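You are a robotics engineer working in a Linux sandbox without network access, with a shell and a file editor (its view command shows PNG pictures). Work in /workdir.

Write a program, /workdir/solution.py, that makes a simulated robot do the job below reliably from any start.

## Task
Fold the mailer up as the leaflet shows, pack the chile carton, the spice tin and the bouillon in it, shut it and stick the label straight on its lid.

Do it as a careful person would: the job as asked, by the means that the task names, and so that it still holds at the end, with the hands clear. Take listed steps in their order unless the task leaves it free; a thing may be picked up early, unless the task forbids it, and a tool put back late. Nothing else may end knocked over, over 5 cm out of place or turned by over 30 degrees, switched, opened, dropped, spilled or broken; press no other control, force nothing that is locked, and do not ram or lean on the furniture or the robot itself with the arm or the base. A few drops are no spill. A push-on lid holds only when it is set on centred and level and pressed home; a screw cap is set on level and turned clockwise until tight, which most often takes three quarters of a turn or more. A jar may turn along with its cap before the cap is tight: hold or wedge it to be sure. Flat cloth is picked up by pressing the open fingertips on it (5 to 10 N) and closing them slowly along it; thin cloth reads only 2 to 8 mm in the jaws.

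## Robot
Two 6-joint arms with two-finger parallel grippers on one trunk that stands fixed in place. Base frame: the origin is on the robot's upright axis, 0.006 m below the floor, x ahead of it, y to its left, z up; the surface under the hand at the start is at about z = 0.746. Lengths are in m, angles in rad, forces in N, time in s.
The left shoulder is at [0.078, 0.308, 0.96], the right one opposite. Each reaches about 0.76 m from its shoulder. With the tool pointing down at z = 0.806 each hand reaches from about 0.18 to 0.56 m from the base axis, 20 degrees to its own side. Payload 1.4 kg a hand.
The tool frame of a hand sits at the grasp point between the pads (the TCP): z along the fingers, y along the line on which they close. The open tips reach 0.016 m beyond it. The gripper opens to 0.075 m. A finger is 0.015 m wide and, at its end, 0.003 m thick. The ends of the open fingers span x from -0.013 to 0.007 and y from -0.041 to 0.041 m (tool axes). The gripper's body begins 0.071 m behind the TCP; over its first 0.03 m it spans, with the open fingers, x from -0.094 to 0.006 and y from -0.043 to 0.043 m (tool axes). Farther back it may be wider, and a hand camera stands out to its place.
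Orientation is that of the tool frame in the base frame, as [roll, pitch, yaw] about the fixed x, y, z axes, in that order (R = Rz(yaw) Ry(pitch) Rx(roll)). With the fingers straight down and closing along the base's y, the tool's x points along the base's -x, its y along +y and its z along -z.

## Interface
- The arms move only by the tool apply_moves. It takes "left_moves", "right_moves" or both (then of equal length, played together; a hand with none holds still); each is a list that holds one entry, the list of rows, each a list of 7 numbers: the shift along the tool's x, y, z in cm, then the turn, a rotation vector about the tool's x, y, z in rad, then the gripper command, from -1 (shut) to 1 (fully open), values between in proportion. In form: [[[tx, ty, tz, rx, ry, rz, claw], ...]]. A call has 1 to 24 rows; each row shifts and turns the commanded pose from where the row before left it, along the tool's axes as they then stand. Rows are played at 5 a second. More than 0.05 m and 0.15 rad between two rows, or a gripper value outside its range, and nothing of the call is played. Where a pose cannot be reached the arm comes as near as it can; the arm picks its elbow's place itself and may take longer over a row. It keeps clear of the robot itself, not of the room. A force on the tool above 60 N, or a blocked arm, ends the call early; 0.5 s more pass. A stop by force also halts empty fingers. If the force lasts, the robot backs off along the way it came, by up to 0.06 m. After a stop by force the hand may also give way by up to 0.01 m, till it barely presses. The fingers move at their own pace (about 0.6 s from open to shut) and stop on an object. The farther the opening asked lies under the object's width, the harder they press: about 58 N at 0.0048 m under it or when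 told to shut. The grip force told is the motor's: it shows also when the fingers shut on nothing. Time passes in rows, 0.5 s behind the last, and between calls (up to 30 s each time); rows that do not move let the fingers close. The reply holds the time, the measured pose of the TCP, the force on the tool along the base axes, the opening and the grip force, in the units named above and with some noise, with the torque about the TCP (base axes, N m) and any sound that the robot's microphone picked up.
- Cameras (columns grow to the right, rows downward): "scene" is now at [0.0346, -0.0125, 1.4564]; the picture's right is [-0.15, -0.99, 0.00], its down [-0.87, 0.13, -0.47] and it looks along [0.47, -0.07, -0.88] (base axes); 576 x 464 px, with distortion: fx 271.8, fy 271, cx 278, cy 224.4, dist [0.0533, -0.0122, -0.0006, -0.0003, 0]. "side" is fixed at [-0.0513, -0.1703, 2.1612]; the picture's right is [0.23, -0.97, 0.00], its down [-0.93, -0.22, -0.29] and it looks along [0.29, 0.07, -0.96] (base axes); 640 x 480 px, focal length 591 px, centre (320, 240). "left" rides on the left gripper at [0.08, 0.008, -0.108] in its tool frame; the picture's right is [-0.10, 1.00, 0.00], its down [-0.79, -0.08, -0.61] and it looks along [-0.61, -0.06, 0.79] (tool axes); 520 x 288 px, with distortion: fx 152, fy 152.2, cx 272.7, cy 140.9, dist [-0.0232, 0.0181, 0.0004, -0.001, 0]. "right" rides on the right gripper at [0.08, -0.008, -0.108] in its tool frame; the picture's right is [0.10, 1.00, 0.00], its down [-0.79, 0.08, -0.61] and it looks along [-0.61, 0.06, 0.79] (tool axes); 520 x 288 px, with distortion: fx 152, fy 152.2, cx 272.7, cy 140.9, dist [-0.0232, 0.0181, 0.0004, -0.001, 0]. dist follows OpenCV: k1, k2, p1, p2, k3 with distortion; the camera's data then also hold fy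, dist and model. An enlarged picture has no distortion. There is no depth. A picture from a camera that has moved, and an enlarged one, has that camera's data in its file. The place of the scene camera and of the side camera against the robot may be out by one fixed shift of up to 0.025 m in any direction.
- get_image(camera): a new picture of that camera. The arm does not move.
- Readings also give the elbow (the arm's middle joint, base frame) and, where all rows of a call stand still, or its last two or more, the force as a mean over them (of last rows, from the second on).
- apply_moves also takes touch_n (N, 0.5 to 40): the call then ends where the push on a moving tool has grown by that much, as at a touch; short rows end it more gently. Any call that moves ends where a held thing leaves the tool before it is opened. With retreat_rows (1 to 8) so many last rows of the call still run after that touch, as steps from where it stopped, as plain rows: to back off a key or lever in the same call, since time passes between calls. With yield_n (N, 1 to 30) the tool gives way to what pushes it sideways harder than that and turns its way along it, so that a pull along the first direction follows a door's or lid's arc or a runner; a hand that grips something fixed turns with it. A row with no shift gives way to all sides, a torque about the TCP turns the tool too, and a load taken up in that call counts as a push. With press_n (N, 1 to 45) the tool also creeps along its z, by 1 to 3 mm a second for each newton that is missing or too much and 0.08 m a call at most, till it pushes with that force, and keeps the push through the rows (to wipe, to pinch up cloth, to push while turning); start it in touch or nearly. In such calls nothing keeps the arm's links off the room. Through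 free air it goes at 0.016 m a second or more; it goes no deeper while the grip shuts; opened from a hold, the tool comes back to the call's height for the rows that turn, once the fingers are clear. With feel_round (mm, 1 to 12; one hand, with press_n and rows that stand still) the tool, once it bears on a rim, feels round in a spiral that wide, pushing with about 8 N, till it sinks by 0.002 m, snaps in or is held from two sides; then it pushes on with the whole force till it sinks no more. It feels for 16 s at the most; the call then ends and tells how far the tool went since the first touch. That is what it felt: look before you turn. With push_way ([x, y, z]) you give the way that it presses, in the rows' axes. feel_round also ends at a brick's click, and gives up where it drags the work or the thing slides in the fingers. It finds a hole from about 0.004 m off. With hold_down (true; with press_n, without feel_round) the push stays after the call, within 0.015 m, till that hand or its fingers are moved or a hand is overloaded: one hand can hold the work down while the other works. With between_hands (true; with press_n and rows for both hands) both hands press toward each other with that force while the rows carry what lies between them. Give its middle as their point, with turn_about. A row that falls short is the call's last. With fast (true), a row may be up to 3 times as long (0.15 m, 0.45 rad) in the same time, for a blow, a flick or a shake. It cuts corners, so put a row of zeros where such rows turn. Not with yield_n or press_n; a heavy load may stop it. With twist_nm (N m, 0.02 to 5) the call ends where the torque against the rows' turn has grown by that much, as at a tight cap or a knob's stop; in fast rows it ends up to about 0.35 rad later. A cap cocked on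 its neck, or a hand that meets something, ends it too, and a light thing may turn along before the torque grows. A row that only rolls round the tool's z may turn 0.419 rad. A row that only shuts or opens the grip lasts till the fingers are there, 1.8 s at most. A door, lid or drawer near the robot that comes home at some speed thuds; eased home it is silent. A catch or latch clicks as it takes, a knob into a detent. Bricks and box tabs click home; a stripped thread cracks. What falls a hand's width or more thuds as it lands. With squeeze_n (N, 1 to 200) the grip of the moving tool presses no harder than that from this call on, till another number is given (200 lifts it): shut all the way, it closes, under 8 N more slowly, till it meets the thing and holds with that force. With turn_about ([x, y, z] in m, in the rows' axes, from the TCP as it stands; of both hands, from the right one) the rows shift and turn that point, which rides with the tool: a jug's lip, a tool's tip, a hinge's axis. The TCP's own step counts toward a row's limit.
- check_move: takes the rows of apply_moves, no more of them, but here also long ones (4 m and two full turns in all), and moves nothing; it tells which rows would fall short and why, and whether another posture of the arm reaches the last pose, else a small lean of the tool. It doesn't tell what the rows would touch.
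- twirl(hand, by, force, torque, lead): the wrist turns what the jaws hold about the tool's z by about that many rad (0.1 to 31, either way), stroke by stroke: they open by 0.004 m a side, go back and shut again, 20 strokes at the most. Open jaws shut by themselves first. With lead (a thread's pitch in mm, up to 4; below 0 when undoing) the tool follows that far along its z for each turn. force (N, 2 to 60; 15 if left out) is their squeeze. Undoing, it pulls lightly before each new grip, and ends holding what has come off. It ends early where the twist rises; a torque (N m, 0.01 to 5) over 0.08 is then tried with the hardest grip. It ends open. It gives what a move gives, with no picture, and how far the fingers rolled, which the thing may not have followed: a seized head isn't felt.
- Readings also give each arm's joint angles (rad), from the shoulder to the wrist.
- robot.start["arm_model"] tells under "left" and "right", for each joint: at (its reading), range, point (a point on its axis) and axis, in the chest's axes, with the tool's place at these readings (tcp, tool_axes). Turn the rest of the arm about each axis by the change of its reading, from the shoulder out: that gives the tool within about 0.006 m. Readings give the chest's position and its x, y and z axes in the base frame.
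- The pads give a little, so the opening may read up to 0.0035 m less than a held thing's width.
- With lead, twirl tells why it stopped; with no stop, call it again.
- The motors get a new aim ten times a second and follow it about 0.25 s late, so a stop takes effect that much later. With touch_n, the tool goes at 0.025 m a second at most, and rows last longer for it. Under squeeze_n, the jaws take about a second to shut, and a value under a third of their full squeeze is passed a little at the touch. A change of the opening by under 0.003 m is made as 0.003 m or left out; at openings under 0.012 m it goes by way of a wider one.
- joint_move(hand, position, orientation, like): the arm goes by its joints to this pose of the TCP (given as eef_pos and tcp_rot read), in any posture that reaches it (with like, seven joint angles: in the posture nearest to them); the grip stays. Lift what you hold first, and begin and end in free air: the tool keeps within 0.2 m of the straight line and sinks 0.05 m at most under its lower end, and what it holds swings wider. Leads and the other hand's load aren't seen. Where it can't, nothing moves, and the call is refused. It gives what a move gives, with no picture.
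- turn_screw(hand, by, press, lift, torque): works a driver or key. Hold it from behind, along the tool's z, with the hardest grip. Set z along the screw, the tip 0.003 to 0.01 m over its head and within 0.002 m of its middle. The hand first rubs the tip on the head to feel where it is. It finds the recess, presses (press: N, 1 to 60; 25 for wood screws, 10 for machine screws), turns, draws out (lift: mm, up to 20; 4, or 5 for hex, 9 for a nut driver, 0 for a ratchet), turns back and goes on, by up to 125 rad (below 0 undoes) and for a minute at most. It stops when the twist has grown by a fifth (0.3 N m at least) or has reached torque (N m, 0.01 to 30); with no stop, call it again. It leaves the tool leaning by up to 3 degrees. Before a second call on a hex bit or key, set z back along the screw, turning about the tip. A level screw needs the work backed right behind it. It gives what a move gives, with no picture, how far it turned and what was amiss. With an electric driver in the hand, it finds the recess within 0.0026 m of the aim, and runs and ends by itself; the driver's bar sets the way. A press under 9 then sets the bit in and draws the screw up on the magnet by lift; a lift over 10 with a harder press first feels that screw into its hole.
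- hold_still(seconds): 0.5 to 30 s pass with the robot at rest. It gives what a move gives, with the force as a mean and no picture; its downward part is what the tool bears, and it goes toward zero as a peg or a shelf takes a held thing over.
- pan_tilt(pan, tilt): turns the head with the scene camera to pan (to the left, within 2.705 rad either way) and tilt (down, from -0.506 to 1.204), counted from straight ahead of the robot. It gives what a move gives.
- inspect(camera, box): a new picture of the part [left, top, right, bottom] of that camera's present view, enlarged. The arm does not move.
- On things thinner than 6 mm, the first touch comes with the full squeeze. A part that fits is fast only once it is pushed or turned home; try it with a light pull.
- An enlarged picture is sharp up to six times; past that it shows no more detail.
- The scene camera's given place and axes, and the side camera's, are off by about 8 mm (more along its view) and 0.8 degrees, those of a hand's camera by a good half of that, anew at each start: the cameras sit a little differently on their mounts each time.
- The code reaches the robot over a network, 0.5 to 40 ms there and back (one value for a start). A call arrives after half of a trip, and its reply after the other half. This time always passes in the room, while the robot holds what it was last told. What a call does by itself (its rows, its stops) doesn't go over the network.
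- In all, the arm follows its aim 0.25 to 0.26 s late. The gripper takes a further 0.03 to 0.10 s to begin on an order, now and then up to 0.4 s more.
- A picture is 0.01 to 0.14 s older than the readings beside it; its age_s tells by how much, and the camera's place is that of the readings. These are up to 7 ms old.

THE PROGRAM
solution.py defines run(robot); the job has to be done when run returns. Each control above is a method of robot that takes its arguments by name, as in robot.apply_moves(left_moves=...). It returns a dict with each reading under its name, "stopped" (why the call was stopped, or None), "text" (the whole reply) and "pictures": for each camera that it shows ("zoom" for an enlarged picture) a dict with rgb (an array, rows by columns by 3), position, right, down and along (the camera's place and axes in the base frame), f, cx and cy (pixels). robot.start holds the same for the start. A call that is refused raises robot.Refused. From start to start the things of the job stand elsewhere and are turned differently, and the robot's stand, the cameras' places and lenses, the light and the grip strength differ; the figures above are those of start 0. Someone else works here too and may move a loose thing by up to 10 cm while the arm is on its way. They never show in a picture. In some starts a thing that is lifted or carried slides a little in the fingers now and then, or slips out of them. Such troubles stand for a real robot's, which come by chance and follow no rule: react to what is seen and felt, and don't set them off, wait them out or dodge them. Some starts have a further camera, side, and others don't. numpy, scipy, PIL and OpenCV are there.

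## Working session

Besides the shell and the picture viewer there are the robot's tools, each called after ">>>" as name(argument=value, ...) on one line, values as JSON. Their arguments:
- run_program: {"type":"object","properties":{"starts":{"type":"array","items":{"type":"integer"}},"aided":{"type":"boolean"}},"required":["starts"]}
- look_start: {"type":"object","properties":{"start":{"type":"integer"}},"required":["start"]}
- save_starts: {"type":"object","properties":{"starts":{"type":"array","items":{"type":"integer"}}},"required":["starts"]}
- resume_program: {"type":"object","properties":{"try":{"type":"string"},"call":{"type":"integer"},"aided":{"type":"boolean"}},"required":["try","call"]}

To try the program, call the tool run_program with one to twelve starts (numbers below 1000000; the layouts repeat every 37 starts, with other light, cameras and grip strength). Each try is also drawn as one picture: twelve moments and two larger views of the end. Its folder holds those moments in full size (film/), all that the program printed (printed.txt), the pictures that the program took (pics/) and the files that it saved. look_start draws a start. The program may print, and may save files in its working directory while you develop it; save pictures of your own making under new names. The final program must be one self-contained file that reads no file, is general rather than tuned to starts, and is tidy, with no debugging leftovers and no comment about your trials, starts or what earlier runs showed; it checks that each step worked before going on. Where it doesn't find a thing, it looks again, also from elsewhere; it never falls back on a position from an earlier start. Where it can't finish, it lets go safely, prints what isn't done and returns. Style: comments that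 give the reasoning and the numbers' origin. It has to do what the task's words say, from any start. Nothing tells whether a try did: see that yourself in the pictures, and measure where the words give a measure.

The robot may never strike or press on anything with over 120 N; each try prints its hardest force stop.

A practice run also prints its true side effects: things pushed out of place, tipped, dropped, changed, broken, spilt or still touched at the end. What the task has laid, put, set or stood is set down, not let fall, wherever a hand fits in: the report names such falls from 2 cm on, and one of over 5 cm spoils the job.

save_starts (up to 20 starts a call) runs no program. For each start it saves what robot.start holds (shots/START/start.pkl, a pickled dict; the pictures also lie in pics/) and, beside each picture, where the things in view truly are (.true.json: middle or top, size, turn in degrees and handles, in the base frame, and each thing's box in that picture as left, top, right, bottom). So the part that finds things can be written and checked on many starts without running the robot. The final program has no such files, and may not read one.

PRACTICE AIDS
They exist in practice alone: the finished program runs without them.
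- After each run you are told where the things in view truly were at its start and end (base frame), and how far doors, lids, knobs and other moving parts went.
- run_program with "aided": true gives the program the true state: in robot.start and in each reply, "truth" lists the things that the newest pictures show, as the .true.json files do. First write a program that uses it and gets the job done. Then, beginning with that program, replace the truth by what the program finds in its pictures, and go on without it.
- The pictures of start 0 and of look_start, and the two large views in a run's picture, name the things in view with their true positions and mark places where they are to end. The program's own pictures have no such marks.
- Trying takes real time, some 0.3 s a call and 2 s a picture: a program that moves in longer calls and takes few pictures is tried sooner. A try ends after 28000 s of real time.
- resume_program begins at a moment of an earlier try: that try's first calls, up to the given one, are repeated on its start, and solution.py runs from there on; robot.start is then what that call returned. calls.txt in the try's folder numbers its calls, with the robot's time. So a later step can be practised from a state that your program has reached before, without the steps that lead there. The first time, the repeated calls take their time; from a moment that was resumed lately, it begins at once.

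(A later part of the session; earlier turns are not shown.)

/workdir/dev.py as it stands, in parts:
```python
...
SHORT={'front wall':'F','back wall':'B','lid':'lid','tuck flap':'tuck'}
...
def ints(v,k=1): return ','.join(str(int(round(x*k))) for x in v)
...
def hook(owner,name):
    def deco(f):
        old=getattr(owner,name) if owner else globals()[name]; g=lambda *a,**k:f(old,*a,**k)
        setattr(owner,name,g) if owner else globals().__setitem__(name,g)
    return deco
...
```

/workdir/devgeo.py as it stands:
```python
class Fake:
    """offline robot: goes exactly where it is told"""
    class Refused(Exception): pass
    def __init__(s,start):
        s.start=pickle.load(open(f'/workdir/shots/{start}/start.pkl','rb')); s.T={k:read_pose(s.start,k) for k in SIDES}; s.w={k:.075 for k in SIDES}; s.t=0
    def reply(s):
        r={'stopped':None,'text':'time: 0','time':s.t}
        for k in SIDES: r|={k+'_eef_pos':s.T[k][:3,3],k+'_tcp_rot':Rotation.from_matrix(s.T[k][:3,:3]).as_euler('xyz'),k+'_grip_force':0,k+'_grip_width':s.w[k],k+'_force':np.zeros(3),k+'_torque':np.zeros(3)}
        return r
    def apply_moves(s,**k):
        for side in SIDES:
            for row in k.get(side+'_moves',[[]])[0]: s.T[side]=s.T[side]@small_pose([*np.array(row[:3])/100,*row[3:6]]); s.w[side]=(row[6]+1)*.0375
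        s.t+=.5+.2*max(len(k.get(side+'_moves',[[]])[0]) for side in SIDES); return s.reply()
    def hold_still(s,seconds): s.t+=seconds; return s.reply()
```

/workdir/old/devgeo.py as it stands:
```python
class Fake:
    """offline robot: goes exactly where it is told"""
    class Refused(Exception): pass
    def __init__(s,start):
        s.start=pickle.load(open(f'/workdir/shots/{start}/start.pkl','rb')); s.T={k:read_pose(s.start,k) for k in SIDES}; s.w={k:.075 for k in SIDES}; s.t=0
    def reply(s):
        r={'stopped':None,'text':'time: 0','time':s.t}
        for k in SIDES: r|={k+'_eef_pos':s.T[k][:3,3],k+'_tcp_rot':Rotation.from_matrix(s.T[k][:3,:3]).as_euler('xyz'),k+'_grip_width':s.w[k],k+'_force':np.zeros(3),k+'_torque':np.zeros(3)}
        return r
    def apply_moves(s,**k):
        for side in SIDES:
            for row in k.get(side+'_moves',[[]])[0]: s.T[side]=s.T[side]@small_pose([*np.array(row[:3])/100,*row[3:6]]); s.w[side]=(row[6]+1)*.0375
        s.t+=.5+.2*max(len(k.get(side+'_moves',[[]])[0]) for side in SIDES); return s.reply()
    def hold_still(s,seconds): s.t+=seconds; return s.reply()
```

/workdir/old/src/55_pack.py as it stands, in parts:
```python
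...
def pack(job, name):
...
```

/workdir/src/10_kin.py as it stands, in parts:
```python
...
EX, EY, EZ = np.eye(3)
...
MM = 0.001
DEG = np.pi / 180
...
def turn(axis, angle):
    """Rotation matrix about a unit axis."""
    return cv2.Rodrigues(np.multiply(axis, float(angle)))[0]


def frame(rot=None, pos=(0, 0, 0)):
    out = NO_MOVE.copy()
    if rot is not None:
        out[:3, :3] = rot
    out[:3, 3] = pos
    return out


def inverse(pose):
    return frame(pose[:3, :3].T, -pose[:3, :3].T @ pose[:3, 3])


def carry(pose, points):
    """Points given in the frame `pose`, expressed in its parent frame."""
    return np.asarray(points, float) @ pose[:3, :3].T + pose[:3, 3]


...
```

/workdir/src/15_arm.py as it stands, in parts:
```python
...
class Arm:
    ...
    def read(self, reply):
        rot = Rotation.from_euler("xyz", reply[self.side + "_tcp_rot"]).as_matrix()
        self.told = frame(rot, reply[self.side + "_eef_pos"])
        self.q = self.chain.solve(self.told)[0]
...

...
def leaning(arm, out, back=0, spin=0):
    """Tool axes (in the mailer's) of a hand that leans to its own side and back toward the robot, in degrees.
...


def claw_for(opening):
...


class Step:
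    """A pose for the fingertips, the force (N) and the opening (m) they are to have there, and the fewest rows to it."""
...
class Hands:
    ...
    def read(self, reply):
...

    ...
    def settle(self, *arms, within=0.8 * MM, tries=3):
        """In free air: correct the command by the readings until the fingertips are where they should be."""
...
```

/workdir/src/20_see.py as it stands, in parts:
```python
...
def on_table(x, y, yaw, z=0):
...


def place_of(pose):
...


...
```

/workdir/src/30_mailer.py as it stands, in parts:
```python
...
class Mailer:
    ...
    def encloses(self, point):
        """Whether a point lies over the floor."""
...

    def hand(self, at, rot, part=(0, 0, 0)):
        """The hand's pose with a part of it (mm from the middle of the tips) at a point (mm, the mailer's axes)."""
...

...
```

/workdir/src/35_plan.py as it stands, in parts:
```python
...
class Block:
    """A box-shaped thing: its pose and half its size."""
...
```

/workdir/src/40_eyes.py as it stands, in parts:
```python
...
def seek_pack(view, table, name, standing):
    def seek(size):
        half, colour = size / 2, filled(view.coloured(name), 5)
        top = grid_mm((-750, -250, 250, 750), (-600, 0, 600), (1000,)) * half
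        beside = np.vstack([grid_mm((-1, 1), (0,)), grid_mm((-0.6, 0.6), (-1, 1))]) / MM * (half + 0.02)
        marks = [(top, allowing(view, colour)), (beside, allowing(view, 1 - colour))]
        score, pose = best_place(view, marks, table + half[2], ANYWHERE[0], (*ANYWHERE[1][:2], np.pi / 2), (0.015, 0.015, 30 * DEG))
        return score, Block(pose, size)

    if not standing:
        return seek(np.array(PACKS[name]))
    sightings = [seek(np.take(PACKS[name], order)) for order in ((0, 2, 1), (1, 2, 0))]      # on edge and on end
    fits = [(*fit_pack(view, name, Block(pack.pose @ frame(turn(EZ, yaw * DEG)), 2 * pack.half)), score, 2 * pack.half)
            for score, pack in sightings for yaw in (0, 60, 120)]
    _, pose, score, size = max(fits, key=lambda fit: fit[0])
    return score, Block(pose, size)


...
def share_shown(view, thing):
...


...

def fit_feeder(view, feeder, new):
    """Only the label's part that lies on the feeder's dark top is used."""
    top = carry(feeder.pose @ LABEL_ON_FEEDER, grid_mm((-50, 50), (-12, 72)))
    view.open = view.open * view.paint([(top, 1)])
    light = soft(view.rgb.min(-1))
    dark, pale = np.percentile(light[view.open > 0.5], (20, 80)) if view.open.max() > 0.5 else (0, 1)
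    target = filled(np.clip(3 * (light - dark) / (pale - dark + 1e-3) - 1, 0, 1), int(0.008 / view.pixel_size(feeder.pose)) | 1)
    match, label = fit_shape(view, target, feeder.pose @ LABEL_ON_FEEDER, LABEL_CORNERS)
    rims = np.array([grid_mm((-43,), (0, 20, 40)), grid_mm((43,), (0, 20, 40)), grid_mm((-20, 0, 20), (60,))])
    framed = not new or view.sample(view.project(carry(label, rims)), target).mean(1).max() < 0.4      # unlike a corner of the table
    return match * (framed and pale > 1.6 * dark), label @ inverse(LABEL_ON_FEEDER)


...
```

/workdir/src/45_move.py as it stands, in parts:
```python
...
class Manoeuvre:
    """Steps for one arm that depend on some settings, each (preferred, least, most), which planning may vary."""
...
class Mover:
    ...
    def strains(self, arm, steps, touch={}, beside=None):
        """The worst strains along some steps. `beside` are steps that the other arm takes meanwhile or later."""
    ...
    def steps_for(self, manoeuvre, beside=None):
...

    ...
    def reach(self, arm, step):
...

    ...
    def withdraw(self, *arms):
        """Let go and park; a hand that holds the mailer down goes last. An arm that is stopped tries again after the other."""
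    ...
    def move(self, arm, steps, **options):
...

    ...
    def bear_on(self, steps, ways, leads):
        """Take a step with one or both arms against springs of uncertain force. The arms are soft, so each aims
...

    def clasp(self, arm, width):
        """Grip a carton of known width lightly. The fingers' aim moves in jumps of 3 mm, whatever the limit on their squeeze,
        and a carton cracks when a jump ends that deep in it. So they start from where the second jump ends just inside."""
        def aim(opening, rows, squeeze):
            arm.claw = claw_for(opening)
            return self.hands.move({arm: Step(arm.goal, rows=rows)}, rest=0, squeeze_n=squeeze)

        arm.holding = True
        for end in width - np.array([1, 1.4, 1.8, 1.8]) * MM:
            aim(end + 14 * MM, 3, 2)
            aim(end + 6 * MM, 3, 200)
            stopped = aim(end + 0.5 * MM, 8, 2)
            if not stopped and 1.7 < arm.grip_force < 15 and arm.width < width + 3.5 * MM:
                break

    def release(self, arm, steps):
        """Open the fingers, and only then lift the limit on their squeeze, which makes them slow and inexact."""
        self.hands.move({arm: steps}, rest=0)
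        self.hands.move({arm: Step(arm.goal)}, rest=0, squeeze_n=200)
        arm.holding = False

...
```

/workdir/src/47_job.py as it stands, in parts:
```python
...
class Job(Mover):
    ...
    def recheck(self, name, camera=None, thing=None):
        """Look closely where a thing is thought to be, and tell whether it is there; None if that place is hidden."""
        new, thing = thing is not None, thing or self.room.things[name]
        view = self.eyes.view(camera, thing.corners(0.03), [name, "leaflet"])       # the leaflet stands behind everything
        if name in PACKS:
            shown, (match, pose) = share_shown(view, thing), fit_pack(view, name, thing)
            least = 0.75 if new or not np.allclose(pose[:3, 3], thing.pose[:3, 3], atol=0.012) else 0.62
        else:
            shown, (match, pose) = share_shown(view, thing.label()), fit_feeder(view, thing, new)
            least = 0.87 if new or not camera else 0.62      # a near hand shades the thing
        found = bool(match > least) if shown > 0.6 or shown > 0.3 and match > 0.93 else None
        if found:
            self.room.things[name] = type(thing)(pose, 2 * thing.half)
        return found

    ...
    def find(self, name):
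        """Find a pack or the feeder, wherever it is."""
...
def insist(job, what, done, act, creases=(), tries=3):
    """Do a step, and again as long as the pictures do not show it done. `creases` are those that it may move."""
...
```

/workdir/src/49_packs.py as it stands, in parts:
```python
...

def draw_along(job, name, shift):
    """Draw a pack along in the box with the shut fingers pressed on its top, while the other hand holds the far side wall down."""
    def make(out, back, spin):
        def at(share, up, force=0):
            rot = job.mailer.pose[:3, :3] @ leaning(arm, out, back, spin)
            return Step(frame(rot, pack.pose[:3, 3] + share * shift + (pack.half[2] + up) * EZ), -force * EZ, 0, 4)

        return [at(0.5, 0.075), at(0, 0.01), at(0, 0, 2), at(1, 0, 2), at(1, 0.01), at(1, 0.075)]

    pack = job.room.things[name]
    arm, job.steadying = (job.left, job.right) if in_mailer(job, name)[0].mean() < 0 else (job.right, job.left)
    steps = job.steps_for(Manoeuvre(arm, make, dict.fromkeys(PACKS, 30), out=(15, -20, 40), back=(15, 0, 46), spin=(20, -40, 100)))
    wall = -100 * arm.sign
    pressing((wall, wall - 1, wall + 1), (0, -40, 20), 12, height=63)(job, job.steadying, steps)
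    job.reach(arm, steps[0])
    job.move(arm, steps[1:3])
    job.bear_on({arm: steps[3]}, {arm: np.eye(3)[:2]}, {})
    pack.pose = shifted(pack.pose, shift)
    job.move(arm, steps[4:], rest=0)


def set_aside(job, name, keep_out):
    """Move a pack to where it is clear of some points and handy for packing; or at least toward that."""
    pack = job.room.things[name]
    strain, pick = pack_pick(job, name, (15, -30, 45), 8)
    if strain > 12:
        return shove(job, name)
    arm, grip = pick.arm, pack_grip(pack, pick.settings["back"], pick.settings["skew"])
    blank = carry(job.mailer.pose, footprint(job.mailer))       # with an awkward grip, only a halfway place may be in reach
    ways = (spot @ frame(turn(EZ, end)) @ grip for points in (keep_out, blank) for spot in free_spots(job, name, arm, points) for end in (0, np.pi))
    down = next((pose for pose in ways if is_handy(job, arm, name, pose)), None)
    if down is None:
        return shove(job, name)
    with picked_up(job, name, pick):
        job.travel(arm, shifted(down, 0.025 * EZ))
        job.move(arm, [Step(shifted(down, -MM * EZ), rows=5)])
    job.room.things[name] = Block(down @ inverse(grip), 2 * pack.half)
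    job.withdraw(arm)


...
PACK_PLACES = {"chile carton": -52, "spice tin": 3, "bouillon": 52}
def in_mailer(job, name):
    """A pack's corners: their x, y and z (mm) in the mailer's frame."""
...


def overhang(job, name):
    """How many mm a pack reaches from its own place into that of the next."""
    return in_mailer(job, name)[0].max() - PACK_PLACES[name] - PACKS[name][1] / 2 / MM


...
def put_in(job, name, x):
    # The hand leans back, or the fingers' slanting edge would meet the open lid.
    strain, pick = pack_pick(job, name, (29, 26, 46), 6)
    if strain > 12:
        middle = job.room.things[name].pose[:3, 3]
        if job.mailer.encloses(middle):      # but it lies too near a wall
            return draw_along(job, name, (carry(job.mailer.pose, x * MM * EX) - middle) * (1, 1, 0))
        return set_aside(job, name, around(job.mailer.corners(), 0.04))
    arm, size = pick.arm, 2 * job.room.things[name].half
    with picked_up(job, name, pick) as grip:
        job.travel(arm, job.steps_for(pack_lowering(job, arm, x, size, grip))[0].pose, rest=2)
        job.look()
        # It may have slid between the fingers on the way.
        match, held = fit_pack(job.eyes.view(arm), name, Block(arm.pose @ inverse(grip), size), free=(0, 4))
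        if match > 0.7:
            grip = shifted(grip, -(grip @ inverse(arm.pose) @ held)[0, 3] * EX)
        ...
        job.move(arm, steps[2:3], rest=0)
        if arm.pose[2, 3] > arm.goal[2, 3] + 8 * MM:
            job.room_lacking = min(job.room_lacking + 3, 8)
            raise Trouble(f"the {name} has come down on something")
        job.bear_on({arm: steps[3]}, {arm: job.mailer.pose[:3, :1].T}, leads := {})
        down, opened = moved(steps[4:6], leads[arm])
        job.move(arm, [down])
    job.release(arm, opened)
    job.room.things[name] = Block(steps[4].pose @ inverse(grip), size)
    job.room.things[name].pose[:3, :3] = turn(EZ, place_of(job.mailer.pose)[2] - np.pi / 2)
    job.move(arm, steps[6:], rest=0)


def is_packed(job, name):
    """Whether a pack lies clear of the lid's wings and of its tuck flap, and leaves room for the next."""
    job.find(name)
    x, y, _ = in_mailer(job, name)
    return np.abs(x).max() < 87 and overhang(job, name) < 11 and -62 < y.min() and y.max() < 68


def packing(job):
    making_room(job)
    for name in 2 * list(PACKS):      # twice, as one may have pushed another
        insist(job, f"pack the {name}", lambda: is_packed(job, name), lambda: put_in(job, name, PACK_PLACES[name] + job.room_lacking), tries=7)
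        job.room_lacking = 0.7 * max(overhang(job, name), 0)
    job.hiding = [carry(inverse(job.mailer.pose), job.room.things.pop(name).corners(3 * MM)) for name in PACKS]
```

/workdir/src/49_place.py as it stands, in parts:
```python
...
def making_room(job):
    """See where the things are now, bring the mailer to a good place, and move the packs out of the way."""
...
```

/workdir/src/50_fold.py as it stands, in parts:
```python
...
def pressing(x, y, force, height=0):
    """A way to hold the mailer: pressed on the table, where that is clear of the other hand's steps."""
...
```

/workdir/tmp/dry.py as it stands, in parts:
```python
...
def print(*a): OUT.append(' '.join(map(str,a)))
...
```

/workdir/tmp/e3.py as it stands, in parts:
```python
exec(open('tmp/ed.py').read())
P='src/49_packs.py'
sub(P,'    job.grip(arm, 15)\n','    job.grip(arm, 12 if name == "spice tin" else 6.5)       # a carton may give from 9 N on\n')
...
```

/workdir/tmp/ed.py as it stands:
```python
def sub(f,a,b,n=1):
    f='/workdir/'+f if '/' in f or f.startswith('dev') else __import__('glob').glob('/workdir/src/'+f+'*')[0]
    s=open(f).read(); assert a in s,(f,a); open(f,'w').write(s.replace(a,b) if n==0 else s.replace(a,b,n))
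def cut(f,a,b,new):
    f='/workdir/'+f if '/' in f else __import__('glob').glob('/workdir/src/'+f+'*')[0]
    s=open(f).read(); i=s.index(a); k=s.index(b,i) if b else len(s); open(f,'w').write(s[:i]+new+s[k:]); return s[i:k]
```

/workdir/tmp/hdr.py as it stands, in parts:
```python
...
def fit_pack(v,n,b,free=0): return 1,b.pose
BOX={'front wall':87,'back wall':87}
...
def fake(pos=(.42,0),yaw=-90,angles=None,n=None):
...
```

```bash
cd /workdir && python3 - <<'E'
exec(open('tmp/ed.py').read())
cut('45','    def clasp(self','    def release(','''    def clasp(self, arm, width):
        """Grip a carton lightly. Under a limit on their squeeze the fingers close in jumps of 3 or 4 mm, and a carton cracks
        when a jump ends nearly 3 mm deep in it. So they jump again and again, each time from 2 mm over where they got to."""
        def aim(opening, rows, squeeze):
            arm.claw = claw_for(opening)
            return self.hands.move({arm: Step(arm.goal, rows=rows)}, rest=0, squeeze_n=squeeze)

        arm.holding = True
        for _ in range(9):
            start = min(arm.width + 2 * MM, width + 5 * MM)     # a carton that lies askew is up to 3 mm wider
            aim(start + 7 * MM, 3, 2)
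            aim(start, 3, 200)
            stopped = aim(start - 2.4 * MM, 8, 2)
            # It may yet come square between the fingers, so a barely touching grip does only if it is square already.
            firm = arm.grip_force > 3.2 or arm.width > start - 2.4 * MM or arm.width < width + 0.4 * MM
            if firm and not stopped and 1.8 < arm.grip_force < 15 and arm.width < width + 3.5 * MM:
                break

''')
# turned refit
sub('40','''def fit_feeder(''','''def fit_turned(view, name, pack):
    """The best fit to a pack that may be turned any way."""
    fits = [fit_pack(view, name, Block(pack.pose @ frame(turn(EZ, yaw * DEG)), 2 * pack.half)) for yaw in (0, 45, 90, 135)]
    return max((fit_pack(view, name, Block(pose, 2 * pack.half)) for _, pose in fits), key=lambda fit: fit[0])


def fit_feeder(''')
cut('40','    fits = [(*fit_pack(view, name, Block(pack.pose @','    return score, Block(pose, size)\n\n\ndef seek_mailer','''    _, pose, score, size = max(((*fit_turned(view, name, pack), score, 2 * pack.half) for score, pack in sightings), key=lambda fit: fit[0])
''')
sub('47','''            shown, (match, pose) = share_shown(view, thing), fit_pack(view, name, thing)
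            least = 0.75 if new or not np.allclose(pose[:3, 3], thing.pose[:3, 3], atol=0.012) else 0.62
''','''            shown, (match, pose) = share_shown(view, thing), fit_pack(view, name, thing)
            if match < 0.62 and shown > 0.6:
                match, pose = fit_turned(view, name, thing)
                shown = share_shown(view, Block(pose, 2 * thing.half)) if match > 0.62 else shown
            least = 0.75 if new or not np.allclose(Block(pose, 2 * thing.half).corners(), thing.corners(), atol=0.015) else 0.62
''')
P='src/49_packs.py'
cut(P,'def draw_along(','def set_aside(','''def nudge(job, start, shift, force):
    """Move the shut fingertips along in the box from a point (mm, the mailer's axes), pressing down with some force:
    on a pack's top or against its side. The other hand holds the far side wall down."""
    def make(out, back, spin):
        def at(place, force=0):
            return Step(job.mailer.hand(place, leaning(arm, out, back, spin)), -force * EZ, 0, 4)

        end, above = start + shift, start * (0.7, 1, 1) + 75 * EZ
        return [at(above), at(start + 18 * EZ), at(start, force), at(end, force), at(end + 18 * EZ), at(above)]

    arm, job.steadying = (job.left, job.right) if start[0] < 0 else (job.right, job.left)
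    touch = dict.fromkeys(PACKS, 30) | {f"{arm.side} {part}": 8 for part in ("inner wall", "wall top", "front ear", "back ear")}
    steps = job.steps_for(Manoeuvre(arm, make, touch, out=(0, -30, 40), back=(15, 0, 46), spin=(0, -40, 100)))
    wall = -100 * arm.sign
    pressing((wall, wall - 1, wall + 1), (0, -40, 20), 12, height=63)(job, job.steadying, steps)
    job.reach(arm, steps[0])
    job.move(arm, steps[1:3])
    job.bear_on({arm: steps[3]}, {arm: np.eye(3)[:2]}, leads := {})
    job.bear_on({arm: steps[3]}, {arm: np.eye(3)[:2]}, leads)
    job.move(arm, steps[4:], rest=0)


''')
sub(P,'''def overhang(job''','''def outer_side(job, name):
    """The middle (mm, the mailer's axes) of the side that a pack turns to the nearer side wall."""
    corners = in_mailer(job, name)
    return corners[:, np.argsort(corners[0] * corners[0].mean())[4:]].mean(1)


def overhang(job''')
sub(P,'''        middle = job.room.things[name].pose[:3, 3]
        if job.mailer.encloses(middle):      # but it lies too near a wall
            return draw_along(job, name, (carry(job.mailer.pose, x * MM * EX) - middle) * (1, 1, 0))
''','''        if job.mailer.encloses(job.room.things[name].pose[:3, 3]):      # but it lies too near a wall: draw it by its top
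            now_x, now_y, heights = in_mailer(job, name)
            return nudge(job, np.array([now_x.mean(), now_y.mean(), heights.max()]), (x - now_x.mean(), -now_y.mean(), 0), 1.5)
''')
sub(P,'''    job.room.things[name] = Block(steps[4].pose @ inverse(grip), size)
    job.room.things[name].pose[:3, :3] = turn(EZ, place_of(job.mailer.pose)[2] - np.pi / 2)
''','''    job.room.things[name] = Block(job.mailer.pose @ on_table(1.1 * x * MM, 6 * MM, -np.pi / 2, (CARD + size[2]) / 2), size)
''')
cut(P,'def is_packed(',None,'''def is_packed(job, name):
    """Whether a pack lies clear of the tuck flap, with room for the next pack and for fingertips at the side wall."""
    job.find(name)
    y = in_mailer(job, name)[1]
    return abs(outer_side(job, name)[0]) < 89 and overhang(job, name) < 14 and -62 < y.min() and y.max() < 68


def push_inward(job, name):
    """The lid's wings come down at 90 mm from the middle, and may slant inward by 7: push a pack in to 76.
    The fingertips slide down the wall, at 94 mm; their thick part meets the pack 8 mm ahead of them."""
    def is_clear():
        job.find(name)
        return np.abs(in_mailer(job, name)[0]).max() < 83

    def push():
        x, y, _ = outer_side(job, name)
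        nudge(job, np.array([94 * np.sign(x), y, 8]), -10 * np.sign(x) * EX, 0)

    with suppress(Trouble):     # the wings may pass all the same, and shutting the lid will tell
        insist(job, f"push the {name} clear of the wall", is_clear, push, tries=2)


def packing(job):
    making_room(job)
    for name in 2 * list(PACKS):      # twice, as one may have pushed another
        insist(job, f"pack the {name}", lambda: is_packed(job, name), lambda: put_in(job, name, PACK_PLACES[name] + job.room_lacking), tries=7)
        job.room_lacking = 0.7 * max(overhang(job, name), 0)
    for name in reversed(PACKS):
        push_inward(job, name)
    job.hiding = [carry(inverse(job.mailer.pose), job.room.things.pop(name).corners(3 * MM)) for name in PACKS]


''')
E
grep -n "draw_along" src/*.py dev.py; grep -n "def on_table" -A3 src/10_kin.py; sed -n 1,75p src/45_move.py
```

```text
# ------------------------------------------------------------ planned moves

NO_PUSH = np.zeros(3)


def is_firm(push):
    return push is not None and np.linalg.norm(push) > 5


def moved(steps, shift):
    return [Step(shifted(step.pose, shift), step.push, step.opening, step.rows, step.folds) for step in steps]


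class Manoeuvre:
    """Steps for one arm that depend on some settings, each (preferred, least, most), which planning may vary."""

    def __init__(self, arm, make, touch={}, **free):
        self.arm, self.make, self.touch, self.free = arm, make, touch, free
        self.settings, self.performed = None, False

    def steps(self):
        return self.make(**self.settings)


class Mover:
    """Plans and plays moves that keep clear of the room and of the other arm."""

    def __init__(self, hands, room):
        self.hands, self.room, self.mailer = hands, room, room.mailer
        self.left, self.right = hands.left, hands.right
        self.steadying = None       # the arm that last held the mailer for the other

    def other(self, arm):
        return self.left if arm is self.right else self.right

    def balls_of(self, arm, steps=None):
        """The balls that cover an arm along some steps, or else as it stands: in its true and in its commanded postures."""
        states = [(arm.roughly(step.pose)[0], step.push) for step in steps or ()] or [(arm.aim, arm.push)]
        real, commanded = [q for q, _ in states], [q + arm.lead_for(q, push) for q, push in states if is_firm(push)]
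        return [np.reshape([arm_balls(arm, q) for q in postures], (-1, len(BALL_RADII), 3)) for postures in (real, commanded)]

    def strains(self, arm, steps, touch={}, beside=None):
        """The worst strains along some steps. `beside` are steps that the other arm takes meanwhile or later."""
        other, opening, worst = self.other(arm), (arm.claw + 1) * 0.0375, {}
        others = self.balls_of(other, beside)
        swept = [flap for step in beside or () if step.folds for flap in raised_flaps(self.mailer, step.folds)]
        for step in steps:
            opening = opening if step.opening is None else step.opening
            q, margin = arm.roughly(step.pose)
            flaps = raised_flaps(self.mailer, step.folds) + (swept if step is steps[-1] else [])
            strains = self.room.strains(arm, step.pose, q, opening, flaps, others, touch)
            if is_firm(step.push):
                # The robot checks its commanded posture, which under a firm push is well off the true one.
                strains |= self.room.body_strains(arm_balls(arm, q + arm.lead_for(q, step.push)), others, real=False)
            for name, strain in (strains | {"reach": 150 * max(0.12 - margin, 0)}).items():
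                worst[name] = max(worst.get(name, 0), strain)
        return worst

    def plan(self, manoeuvre, beside=None):
        """Choose a manoeuvre's settings; gives the strain that is left."""
        def cost(settings):
            return sum(self.strains(manoeuvre.arm, manoeuvre.make(**settings), manoeuvre.touch, beside).values())

        manoeuvre.settings = search(cost, manoeuvre.free, manoeuvre.settings)
        return cost(manoeuvre.settings)

    def easiest(self, manoeuvres):
        strains = {manoeuvre: self.plan(manoeuvre) for manoeuvre in manoeuvres}
        best = min(strains, key=lambda manoeuvre: strains[manoeuvre] + reluctance(manoeuvre.free, manoeuvre.settings))
        return strains[best], best

    def steps_for(self, manoeuvre, beside=None):
        self.plan(manoeuvre, beside)
        return manoeuvre.steps()
```

```bash
cd /workdir && grep -n "def nudge\|def push_inward\|def outer_side" src/49_packs.py; grep -n "def travel" -A10 src/45_move.py; grep -n "def on_table" -A3 src/*.py; grep -n "def strains" -A28 src/35_plan.py; cat > tmp/t_n.py <<'E'
exec(open('/workdir/tmp/hdr.py').read())
@hook(Mover,'steps_for')
def _(old,s,m,beside=None):
    r=old(s,m,beside)
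    if 'nudge' in m.make.__qualname__: print('   ',m.arm.side,ints(m.settings.values()),{k:round(v) for k,v in s.strains(m.arm,r,m.touch).items() if v>1})
    return r
for pos,yaw in (((.39,0),-88),((.37,.08),-93),((.41,-.05),-78)):
    j=fake(pos,yaw,BOX|{'front wall':90,'back wall':90,'left wall top':80,'right wall top':80,'left inner wall':99,'right inner wall':99})
    for n,x in zip(PACKS,(-58,2,62)): j.room.things[n]=Block(j.mailer.pose@on_table(x*MM,8*MM,-np.pi/2,(CARD+PACKS[n][2])/2),PACKS[n])
    print(pos,[ints(outer_side(j,n)) for n in PACKS],[is_packed(j,n) for n in PACKS])
    for st,sh,f in (((94,8,8),(-10,0,0),0),((-94,8,8),(10,0,0),0),((66,8,17),(-14,-8,0),1.5)):
        nudge(j,np.array(st),sh,f); j.withdraw(j.left,j.right)
E
python3 tmp/t_n.py
```

```text
133:def nudge(job, start, shift, force):
184:def outer_side(job, name):
249:def push_inward(job, name):
116:    def travel(self, arm, pose, opening=None, rest=0):
117-        """Go through free air to a pose."""
118-        way, arm.trim = self.clear_way(arm, pose, max(arm.width, (arm.claw + 1) * 0.0375, opening or 0)), np.zeros(6)
119-        self.move(arm, [Step(via, opening=opening) for via in (*map(arm.true_pose, way), pose)], pace=0.04, by_joints=True, rest=rest)
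120-
121-    def reach(self, arm, step):
122-        self.travel(arm, step.pose, step.opening, rest=1)
123-        if np.linalg.norm(arm.pose[:3, 3] - arm.goal[:3, 3]) > 0.015:
124-            raise Trouble(f"something is in the {arm.side} hand's way")
125-
126-    def parked(self, arm):
src/20_see.py:109:def on_table(x, y, yaw, z=0):
src/20_see.py-110-    return frame(turn(EZ, yaw), (x, y, z))
src/20_see.py-111-
src/20_see.py-112-
127:    def strains(self, arm, pose, q, opening, flaps, others, touch={}, load=NO_LOAD):
128-        """How much (about mm) a hand's pose and its arm's posture lack of the wanted gaps.
129-        `touch` tells for things and flaps how many mm of the fingers may touch them."""
130-        balls, radii = arm_balls(arm, q, opening), BALL_RADII[ARM_BALLS]
131-        hand = np.vstack([HAND_POINTS + opening * HAND_SPREAD, load])
132-        points = np.vstack([carry(pose, hand), balls[ARM_BALLS]])
133-        sizes = np.append(np.zeros(len(hand)), radii)
134-        behind = np.concatenate([-HAND_POINTS[:, 2] / MM, np.zeros(len(load)), np.full(len(radii), 200)])
135-        out = self.body_strains(balls, others)
136-        out["table"] = shortfall((points[:, 2] - sizes)[behind > 40] - self.table, 12)
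137-        for name, thing in [*self.things.items(), *((flap.name, flap) for flap in flaps)]:
138-            slack = self.slack + (name in LID_PARTS and LID_PARTS.isdisjoint(touch)) * 0.014
139-            gaps, beyond = thing.distance(points) - sizes - slack, behind - touch.get(name, -50)
140-            if gaps.min() < 8 * MM:
141-                out[name] = max(out.get(name, 0), shortfall(gaps[beyond > 0], np.minimum(beyond[beyond > 0] / 7, 8)))
142-        return out
143-
144-
145-def reluctance(free, settings):
146-    """A small cost for settings that are not the preferred ones."""
147-    return 4 * sum(((settings[name] - preferred) / (most - least)) ** 2 for name, (preferred, least, most) in free.items())
148-
149-
150-def search(cost, free, start=None):
151-    """The values of the `free` settings, each (preferred, least, most), that cost least: a pattern search from
152-    the preferred ones, and from random ones as long as these leave a real strain."""
153-    preferred, low, high = np.array(list(free.values()), float).reshape(-1, 3).T
154-    span, random = high - low, np.random.default_rng(0)
155-
(0.39, 0) ['-84,8,10', '26,8,10', '85,8,9'] [np.True_, np.True_, np.True_]
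plan r nudge out=-30 back=30 spin=56 | F:8 Ro:6 (1s)
    right -30,30,56 {'front wall': 8, 'right outer wall': 6}
plan l pressing.<locals>.hold x=-100 y=-40 out=42 back=28 spin=-61 | arm:26 (2s)
plan l nudge out=-28 back=30 spin=56 | F:8 Lo:6 Li:1 (1s)
    left -28,30,56 {'front wall': 8, 'left outer wall': 6, 'left inner wall': 1}
plan r pressing.<locals>.hold x=101 y=20 out=42 back=16 spin=-44 | arm:25 (2s)
    right 4,30,56 {}
(0.37, 0.08) ['-84,8,10', '26,8,10', '85,8,9'] [np.True_, np.True_, np.True_]
plan r nudge out=-28 back=30 spin=56 | F:8 Ro:6 Ri:1 (1s)
    right -28,30,56 {'front wall': 8, 'right outer wall': 6, 'right inner wall': 1}
plan l pressing.<locals>.hold x=-101 y=16 out=42 back=8 spin=-33 | arm:29 pushing arm:10 (2s)
plan l nudge out=-28 back=30 spin=56 | F:8 Lo:6 Li:1 (2s)
    left -28,30,56 {'front wall': 8, 'left outer wall': 6, 'left inner wall': 1}
plan r pressing.<locals>.hold x=100 y=-40 out=42 back=11 spin=-67 | arm:9 (1s)
    right 4,30,56 {}
(0.41, -0.05) ['-84,8,10', '26,8,10', '85,8,9'] [np.True_, np.True_, np.True_]
plan r nudge out=-30 back=30 spin=56 | F:8 Ro:6 (1s)
    right -30,30,56 {'front wall': 8, 'right outer wall': 6}
plan l nudge out=-17 back=17 spin=84 | Lo:6 Li:2 (1s)
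    left -17,17,84 {'left outer wall': 6, 'left inner wall': 2}
    right 4,30,56 {}
```

```bash
cd /workdir && cat > tmp/t_n2.py <<'E'
exec(open('/workdir/tmp/hdr.py').read())
j=fake((.39,0),-88,BOX|{'front wall':90,'back wall':90,'left wall top':80,'right wall top':80,'left inner wall':99,'right inner wall':99})
touch={f"right {part}": 8 for part in ("inner wall", "wall top", "front ear", "back ear","outer wall")}
for arm in (j.right,j.left):
  for out in (-18,-25):
    for back,spin in ((29,0),(38,0),(45,0),(29,20*arm.sign*j.right.sign)):
        o=out*arm.sign*j.right.sign
        S=[Step(j.mailer.hand(p,leaning(arm,o,back,spin)),opening=0) for p in ((66,8,83),(93,8,26),(93,8,8),(84,8,8))]
        print(arm.side,out,back,spin,[{SHORT.get(k,k):round(v) for k,v in j.strains(arm,[s],touch).items() if v>1} for s in S])
print(j.right.sign)
E
python3 tmp/t_n2.py; grep -n "def shortfall" -A4 src/35_plan.py
```

```text
right -18 29 0 [{'lid': 21, 'tuck': 18}, {'lid': 21, 'tuck': 2, 'Rt': 9, 'Ri': 7, 'Rw': 14}, {'lid': 21, 'tuck': 2, 'Rfe': 7, 'Ro': 5, 'Rt': 13, 'Ri': 13, 'Rw': 14}, {'lid': 21, 'Rt': 3, 'Ri': 4, 'Rw': 6}]
right -18 38 0 [{}, {'Rfe': 4, 'Ro': 3, 'Rt': 13, 'Ri': 10}, {'Rfe': 9, 'Ro': 9, 'Rt': 13, 'Ri': 17}, {'Rfe': 2, 'Rt': 4, 'Ri': 6}]
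right -18 45 0 [{}, {'Rfe': 7, 'Ro': 6, 'Rt': 13, 'Ri': 13}, {'table': 2, 'F': 9, 'Rfe': 15, 'Ro': 11, 'Rt': 12, 'Ri': 21}, {'table': 2, 'F': 9, 'Rfe': 4, 'Rt': 6, 'Ri': 8}]
right -18 29 20 [{'lid': 22, 'tuck': 16}, {'lid': 22, 'Rt': 8, 'Ri': 7}, {'lid': 22, 'Rfe': 5, 'Ro': 3, 'Rt': 11, 'Ri': 11}, {'lid': 22, 'Ri': 1}]
right -25 29 0 [{'lid': 21, 'tuck': 16}, {'lid': 21, 'Rt': 2, 'Ri': 2, 'Rw': 3}, {'lid': 21, 'Rt': 5, 'Ri': 6, 'Rw': 3}, {'lid': 21}]
right -25 38 0 [{}, {'Rt': 5, 'Ri': 6}, {'F': 2, 'Rfe': 5, 'Ro': 1, 'Rt': 6, 'Ri': 10}, {'F': 2}]
right -25 45 0 [{}, {'F': 3, 'Rfe': 4, 'Ro': 1, 'Rt': 9, 'Ri': 8}, {'table': 6, 'F': 9, 'Rfe': 8, 'Ro': 4, 'Rt': 8, 'Ri': 13}, {'table': 6, 'F': 9, 'Ri': 2}]
right -25 29 20 [{'lid': 22, 'tuck': 16}, {'lid': 22, 'Ri': 2}, {'F': 2, 'lid': 22, 'Rt': 2, 'Ri': 4}, {'F': 2, 'lid': 22}]
left -18 29 0 [{'lid': 21, 'tuck': 18}, {'lid': 21, 'Rt': 9, 'Ri': 7, 'Rw': 14}, {'lid': 21, 'Rfe': 7, 'Ro': 5, 'Rt': 13, 'Ri': 13, 'Rw': 14}, {'lid': 21, 'Rt': 3, 'Ri': 4, 'Rw': 6}]
left -18 38 0 [{}, {'Rfe': 4, 'Ro': 3, 'Rt': 13, 'Ri': 10}, {'Rfe': 9, 'Ro': 9, 'Rt': 13, 'Ri': 17}, {'Rfe': 2, 'Rt': 4, 'Ri': 6}]
left -18 45 0 [{}, {'Rfe': 7, 'Ro': 6, 'Rt': 13, 'Ri': 13}, {'table': 2, 'F': 9, 'Rfe': 15, 'Ro': 11, 'Rt': 12, 'Ri': 21}, {'table': 2, 'F': 9, 'Rfe': 4, 'Rt': 6, 'Ri': 8}]
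left -18 29 -20 [{'lid': 22, 'tuck': 16}, {'lid': 22, 'Rt': 8, 'Ri': 7}, {'lid': 22, 'Rfe': 5, 'Ro': 3, 'Rt': 11, 'Ri': 11}, {'lid': 22, 'Ri': 1}]
left -25 29 0 [{'lid': 21, 'tuck': 16}, {'lid': 21, 'Rt': 2, 'Ri': 2, 'Rw': 3}, {'lid': 21, 'Rt': 5, 'Ri': 6, 'Rw': 3}, {'lid': 21}]
left -25 38 0 [{}, {'Rt': 5, 'Ri': 6}, {'F': 2, 'Rfe': 5, 'Ro': 1, 'Rt': 6, 'Ri': 10}, {'F': 2}]
left -25 45 0 [{}, {'F': 3, 'Rfe': 4, 'Ro': 1, 'Rt': 9, 'Ri': 8}, {'table': 6, 'F': 9, 'Rfe': 8, 'Ro': 4, 'Rt': 8, 'Ri': 13}, {'table': 6, 'F': 9, 'Ri': 2}]
left -25 29 -20 [{'lid': 22, 'tuck': 16}, {'lid': 22, 'Ri': 2}, {'F': 2, 'lid': 22, 'Rt': 2, 'Ri': 4}, {'F': 2, 'lid': 22}]
1
107:def shortfall(gaps, wanted):
108-    """By how many mm the nearest gap is under the wanted one; further such gaps add a little, to show the way out."""
109-    short = np.maximum(wanted - gaps / MM, 0)
110-    return short.max(initial=0) + 0.03 * short.sum()
111-
```

```bash
cd /workdir && python3 - <<'E'
exec(open('tmp/ed.py').read())
P='src/49_packs.py'
cut(P,'def nudge(','def set_aside(','''def nudge(job, start, shift, force):
    """Move the shut fingertips along in the box from a point (mm, the mailer's axes): against a pack's side, or
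    pressed on its top. The latter would take the box along, so then the other hand holds the far side wall down."""
    def make(out, back, spin):
        def at(place, force=0):
            return Step(job.mailer.hand(place, leaning(arm, out, back, spin)), -force * EZ, 0, 4)

        end, above = start + shift, start * (0.7, 1, 1) + 75 * EZ
        return [at(above), at(start + 18 * EZ), at(start, force), at(end, force), at(end + 18 * EZ), at(above)]

    arm, job.steadying = (job.left, job.right) if start[0] < 0 else (job.right, job.left)
    touch = dict.fromkeys(PACKS, 30) | dict.fromkeys(PANELS, 16)
    steps = job.steps_for(Manoeuvre(arm, make, touch, out=(0, -30, 40), back=(25, 0, 46), spin=(15, -40, 100)))
    if force:
        wall = -100 * arm.sign
        pressing((wall, wall - 1, wall + 1), (0, -40, 20), 12, height=63)(job, job.steadying, steps)
    job.reach(arm, steps[0])
    job.move(arm, steps[1:2])
    job.hands.settle(arm, within=2 * MM, tries=2)
    job.move(arm, steps[2:3])
    leads = {}
    for _ in range(2):
        job.bear_on({arm: steps[3]}, {arm: np.eye(3)[:2]}, leads)
    job.move(arm, steps[4:], rest=0)


''')
E
python3 tmp/t_n.py; ./dry "[4]" "[boxed,packing]" | tail -12 | cut -c1-160
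```

```text
(0.39, 0) ['-84,8,10', '26,8,10', '85,8,9'] [np.True_, np.True_, np.True_]
    right -21,17,68 {}
    left -21,17,68 {}
    right 0,30,29 {}
travel strain nudge r 0,33,33 lid:16 tuck:17
(0.37, 0.08) ['-84,8,10', '26,8,10', '85,8,9'] [np.True_, np.True_, np.True_]
    right -28,28,43 {'front wall': 7}
    left -18,18,78 {}
    right 0,30,29 {}
travel strain nudge r 0,33,33 lid:16 tuck:17
(0.41, -0.05) ['-84,8,10', '26,8,10', '85,8,9'] [np.True_, np.True_, np.True_]
    right -21,21,64 {'front wall': 5}
    left -17,18,81 {}
    right 0,30,29 {}
travel strain nudge r 0,34,33 lid:16 tuck:17
4 place 41,-2,-88; at 41,-2,-88; pack_lowering l Lt:9 Li:11 Lfe:4; aside b 29,-46; pack_lowering r lid:7 Rfe:9 Ro:7 Rt:16 Ri:18 Rw:4 Rbe:6 21s
```

```bash
cd /workdir && sed -n 1,25p src/50_fold.py; sed -n 48,215p src/50_fold.py; grep -n "^def front_wall" -A16 src/50_fold.py
```

```text
# ------------------------------------------------------- folding up the tray

# A crease springs back to about 0.58 of the angle at which it was held for some seconds. So each is folded to
# about 150 degrees to rest at 90. The steps below give mm and degrees in the mailer's frame, and forces in N.

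class Fold(Manoeuvre):
    """A manoeuvre that is to leave some creases at these angles; the first of them at no less than `least`."""

    def __init__(self, arm, make, touch, leaves, least, play=Job.move, **free):
        super().__init__(arm, make, touch, **free)
        self.leaves, self.least, self.play, self.crease = leaves, least, play, next(iter(leaves))
        self.tries = 0
        self.secure = lambda: True      # what else has to hold


def swaying(**leans):
    """Settings for a hand's lean at the start of a manoeuvre and at its end."""
    return leans | {"last_" + name: value for name, value in leans.items()}


def swayed(arm, leans, share):
    share = np.clip(share, 0, 1)
    return leaning(arm, *((1 - share) * leans[name] + share * leans["last_" + name] for name in ("out", "back", "spin")))




def fold_in_turn(job, hold, *folds):
    """Make some folds with one hand while the other holds the mailer."""
    mailer, arm = job.mailer, folds[0].arm

    def left_to_do():
        return [fold for fold in folds if mailer.angles[fold.crease] < fold.least or not fold.secure()]

    def attempt():
        making_room(job)
        todo, before, steps = left_to_do(), dict(mailer.angles), []
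        for fold in todo:
            steps += job.steps_for(fold)
            mailer.angles |= fold.leaves
        mailer.angles = before
        job.steadying = job.other(arm)
        hold(job, job.steadying, steps)
        job.look_if_still()
        for fold in todo:
            first, *steps = job.steps_for(fold)
            job.reach(arm, first)
            fold.tries += 1
            fold.play(job, arm, steps)
            mailer.angles |= fold.leaves
            job.park(arm)
            if fold is not todo[-1]:
                job.look(fold.leaves)
            if fold in left_to_do():
                break

    insist(job, "fold the " + " and the ".join(dict.fromkeys(fold.crease for fold in folds)), lambda: not left_to_do(), attempt,
           [name for fold in folds for name in fold.leaves], tries=7 + len(folds))


def prise(job, arm, edge, lift, tries):
    """The tip is blunt and cannot wedge under flat card. So it lifts the edge by friction, by `lift` mm, and eases off:
    the crease's own friction then keeps the edge a good mm off the table, which is enough for the tip.
    Tells how far the table and the edge were felt to be from where they were expected."""
    def go(*steps, rest=0):
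        job.move(arm, moved(steps, felt), rest=rest)
        return (arm.pose - arm.goal)[:3, 3]

    def slide_in(rise, inward_force, upward_force):
        """The table's friction may hold the tip short of the edge: then it bears down less and less."""
        floor = arm.pose[2, 3]
        for upward_force in np.arange(upward_force, 7, 1.5):
            lag = go(edge.step(0, rise, (inward_force, upward_force)), rest=1)
            if lag @ inward > -0.5 * MM or arm.pose[2, 3] > floor + 2 * MM:
                break

    felt, inward, rise = np.zeros(3), job.mailer.way(edge.inward), -1
    felt += (go(edge.step(-3 - tries, 8), edge.step(-2 - tries, -2, (0, -1)), rest=2) - 2 * MM) * EZ
    slide_in(rise, 3.5, 0 if tries % 2 else -3)       # in some postures the tip rises as it goes in
    top = arm.pose[2, 3] + lift * MM
    while rise < lift + 8 and (short := (top - arm.pose[2, 3]) / MM) > 0.5:      # the joints stick, so go by the readings
        rise += max(short, 1.2)
        lag = go(edge.step(0, rise, (3.5, 0), rows=2))
    felt += np.clip(lag @ inward - 2 * MM, -4 * MM, 2 * MM) * inward
    go(edge.step(0, rise, rows=8), edge.step(-4.5, rise, rows=4), edge.step(-3.5, -2, (0, -1)))
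    slide_in(-2, 5, -1)
    return felt


def push_along(job, arm, steps):
    """Work against a spring of uncertain force. Where the hand falls short it pushes harder from then on,
    by the 0.2 N a mm with which the arms give way."""
    more = 0
    for step in steps:
        for _ in range(3):
            job.move(arm, [Step(step.pose, step.push + more * unit(step.push), rows=step.rows)])
            short = (step.pose - arm.pose)[:3, 3] @ unit(step.push) / MM
            if short < 2.5:
                break
            more += 0.2 * min(short, 6)
        if short < -22:      # nothing takes up the push
            raise Trouble("the finger has slipped off")


def front_wall_lift(job, arm):
    def edge_at(x):
        return Edge(job.mailer, (arm.sign * x, -129.4), EY, arm.sign * EX, fork=38, ramp=9)

    def make(x, ramp, lean):
        def behind(angle, force, radius=None):
            # Friction keeps the edge at the very tip up to about 50 degrees, and a level push would only jam it there.
            # After that the tip draws toward the crease.
            run, rise = polar(radius or np.interp(angle, (0, 10, 40, 70), (62, 61, 56, 50)), angle)
            return edge_at(x).step(63 - run, rise, polar(force, np.interp(angle, (0, 25, 45, 70, 150), (-5, 32, 40, 24, -60))),
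                                   np.interp(angle, (60, 100), (ramp, 10)), np.interp(angle, (25, 100), (0, lean)),
                                   5 if force and angle > 25 else 3, {"front wall": angle})

        now = job.mailer.angles["front wall"]
        first = edge_at(x).step(-6, 30) if now < 5 else moved([behind(max(now - 20, 0), 0, 75)], 0.02 * EZ)[0]
        # A crease that has been folded before resists fully only from where that ended.
        pushes = [behind(angle, np.interp(angle, (now, now / 0.58), (0, 5.8)) if now > 5 else 5.8)
                  for angle in (0, 10, 25, 40, 55, 70, 90, 110, 128) if angle > now - 25]
        # Past 145 degrees the ears would buckle.
        return [first, *pushes, *behind(144, 5.8).held(15), behind(115, 3), behind(90, 0), behind(70, 0), behind(66, 0, 85)]

    def play(job, arm, steps):
        if job.mailer.angles["front wall"] < 5:
            steps = moved(steps, prise(job, arm, edge_at(fold.settings["x"]), (3.4, 2.7, 2)[fold.tries % 3], fold.tries))
            push_along(job, arm, steps[:5])
            del steps[:5]
        holder = job.other(arm)
        for step in steps:      # one by one, which gives the crease time to yield
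            # On a slippery table the blank takes the holding hand along, unless that pulls as hard.
            pull = {holder: [Step(holder.goal, np.maximum(holder.push * EZ, -24) - step.push * (0.9, 0.9, 0))]}
            job.move_both({arm: [step]} | ({} if fold.tries % 2 and holder.push[2] < -26 else pull), rest=0)

    fold = Fold(arm, make, {"front wall": 40}, {"front wall": 83, "left front ear": -5, "right front ear": -5}, 72, play,
                x=(26, 24, 40), ramp=(22, 12, 24), lean=(25, 0, 35))
    return fold


def by_front_wall(job, arm, beside, upright=87, force=15):
    """A way to hold the mailer once its front wall is up. This also sets that wall almost upright:
    if it leant inward at all, the side walls would catch on it."""
    def make(x, lean):
        above, on = (on_front_wall(job.mailer, arm, x, lean, radius) for radius in (85, 36))
        return [Step(above, opening=0.03), Step(on), Step(on_front_wall(job.mailer, arm, x, lean, 36, upright), -force * EZ, 0.003)]

    above, on, down = job.steps_for(Manoeuvre(arm, make, {"front wall": 50, "lid": 0}, x=(25, 0, 65), lean=(20, 0, 38)), beside)
    job.reach(arm, above)
    job.move(arm, [on], rest=0)
    job.grip(arm, 35)
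    job.move(arm, [Step(shifted(down.pose, (arm.pose - on.pose)[:3, 3]), down.push, rows=3)])
    job.mailer.angles["front wall"] = max(job.mailer.angles["front wall"], 88)


def tipped(pose, degrees):
    """A pose of the blank with its left side raised about its right edge; below 0, the other way round."""
    edge = np.sign(degrees) * 0.2 * EX
    return pose @ frame(pos=edge) @ frame(turn(EY, degrees * DEG)) @ frame(pos=-edge)


def blank_tipping(job, place):
    """Lift the blank's left side by its front wall, draw it to a place and set it down."""
    mailer = job.mailer

    def make(x, lean):
        def at(pose, **more):
            return on_front_wall(Mailer(pose, mailer.angles), job.right, x, lean, **more)

        return [Step(at(mailer.pose, radius=85), opening=0.04), Step(at(mailer.pose), rows=3),
                Step(at(tipped(mailer.pose, 13)), opening=0, rows=5), Step(at(tipped(place, 13))),
                Step(at(place, angle=80), rows=6), Step(at(place, angle=80), opening=0.04, rows=3), Step(at(place, radius=85, angle=80))]

    return Manoeuvre(job.right, make, {"front wall": 40}, x=(30, 25, 60), lean=(15, 0, 35))


def on_lower_finger(mailer, y, ahead, back=14, load=0, out=0, slope=0):
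    """The open left hand with the lid on its lower finger, at some angle of the back wall. That finger's inner face is level:
    the loose blank would slide off a finger's back."""
    folds = {"back wall": back, "lid": 10 * load}
    lid = mailer.folded(folds)["lid"]
    at = carry(lid, np.array([-70 - ahead / 4, y, -2]) * MM) / MM - (*polar(out, ahead), 0)
    rot = pointing((*polar(1, ahead), -slope), (0, -1, (14 - back) / 200 + slope * (0.3 + np.sin(ahead * DEG))))
    return Step(mailer.hand(at, rot, (6, 37, 0)), mailer.way(2.5 * load * lid[:3, 2]), 0.074, 2, folds if load else None)


def start_back_wall(job):
    """The back wall has no free edge, so it is raised by the lid. To let a left finger in under that, past the weak
    crease of the wing, the right hand tips the blank up; then it changes over to holding the floor."""
    def lifting(y, ahead):
        return [on_lower_finger(mailer, y, ahead, *at) for at in ((14,), (25, 0.7), (38, 1), (52, 1), (64, 1), (64, 1), (48, 0.5), (24,), (20, 0, 100))]

127:def front_wall_lift(job, arm):
128-    def edge_at(x):
129-        return Edge(job.mailer, (arm.sign * x, -129.4), EY, arm.sign * EX, fork=38, ramp=9)
130-
131-    def make(x, ramp, lean):
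132-        def behind(angle, force, radius=None):
133-            # Friction keeps the edge at the very tip up to about 50 degrees, and a level push would only jam it there.
134-            # After that the tip draws toward the crease.
135-            run, rise = polar(radius or np.interp(angle, (0, 10, 40, 70), (62, 61, 56, 50)), angle)
136-            return edge_at(x).step(63 - run, rise, polar(force, np.interp(angle, (0, 25, 45, 70, 150), (-5, 32, 40, 24, -60))),
137-                                   np.interp(angle, (60, 100), (ramp, 10)), np.interp(angle, (25, 100), (0, lean)),
138-                                   5 if force and angle > 25 else 3, {"front wall": angle})
139-
140-        now = job.mailer.angles["front wall"]
141-        first = edge_at(x).step(-6, 30) if now < 5 else moved([behind(max(now - 20, 0), 0, 75)], 0.02 * EZ)[0]
142-        # A crease that has been folded before resists fully only from where that ended.
143-        pushes = [behind(angle, np.interp(angle, (now, now / 0.58), (0, 5.8)) if now > 5 else 5.8)
--
425:def front_wall(job):
426-    making_room(job)
427-    arm = job.left if job.mailer.pose[1, 3] > 0.02 else job.right
428-    # The hold is in line with the push, or that would turn the blank.
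429-    fold_in_turn(job, pressing((arm.sign * 20, *sorted((0, arm.sign * 30))), (10, -10, 28), 28), front_wall_lift(job, arm))
430-
431-
432-def back_wall(job):
433-    insist(job, "lift the back wall", lambda: job.mailer.angles["back wall"] > 22, lambda: start_back_wall(job), ["back wall", "left lid wing"])
434-    fold_in_turn(job, pressing((138, 125, 160), (0, -30, 30), 30), back_wall_push(job))
435-
436-
437-def ears(job):
438-    for arm in (job.right, job.left):
439-        fold_in_turn(job, pressing((0, -60, 60), (0, -35, 35), 20), *(ear_push(job, arm, end) for end in (-1, 1)))
440-
441-
```

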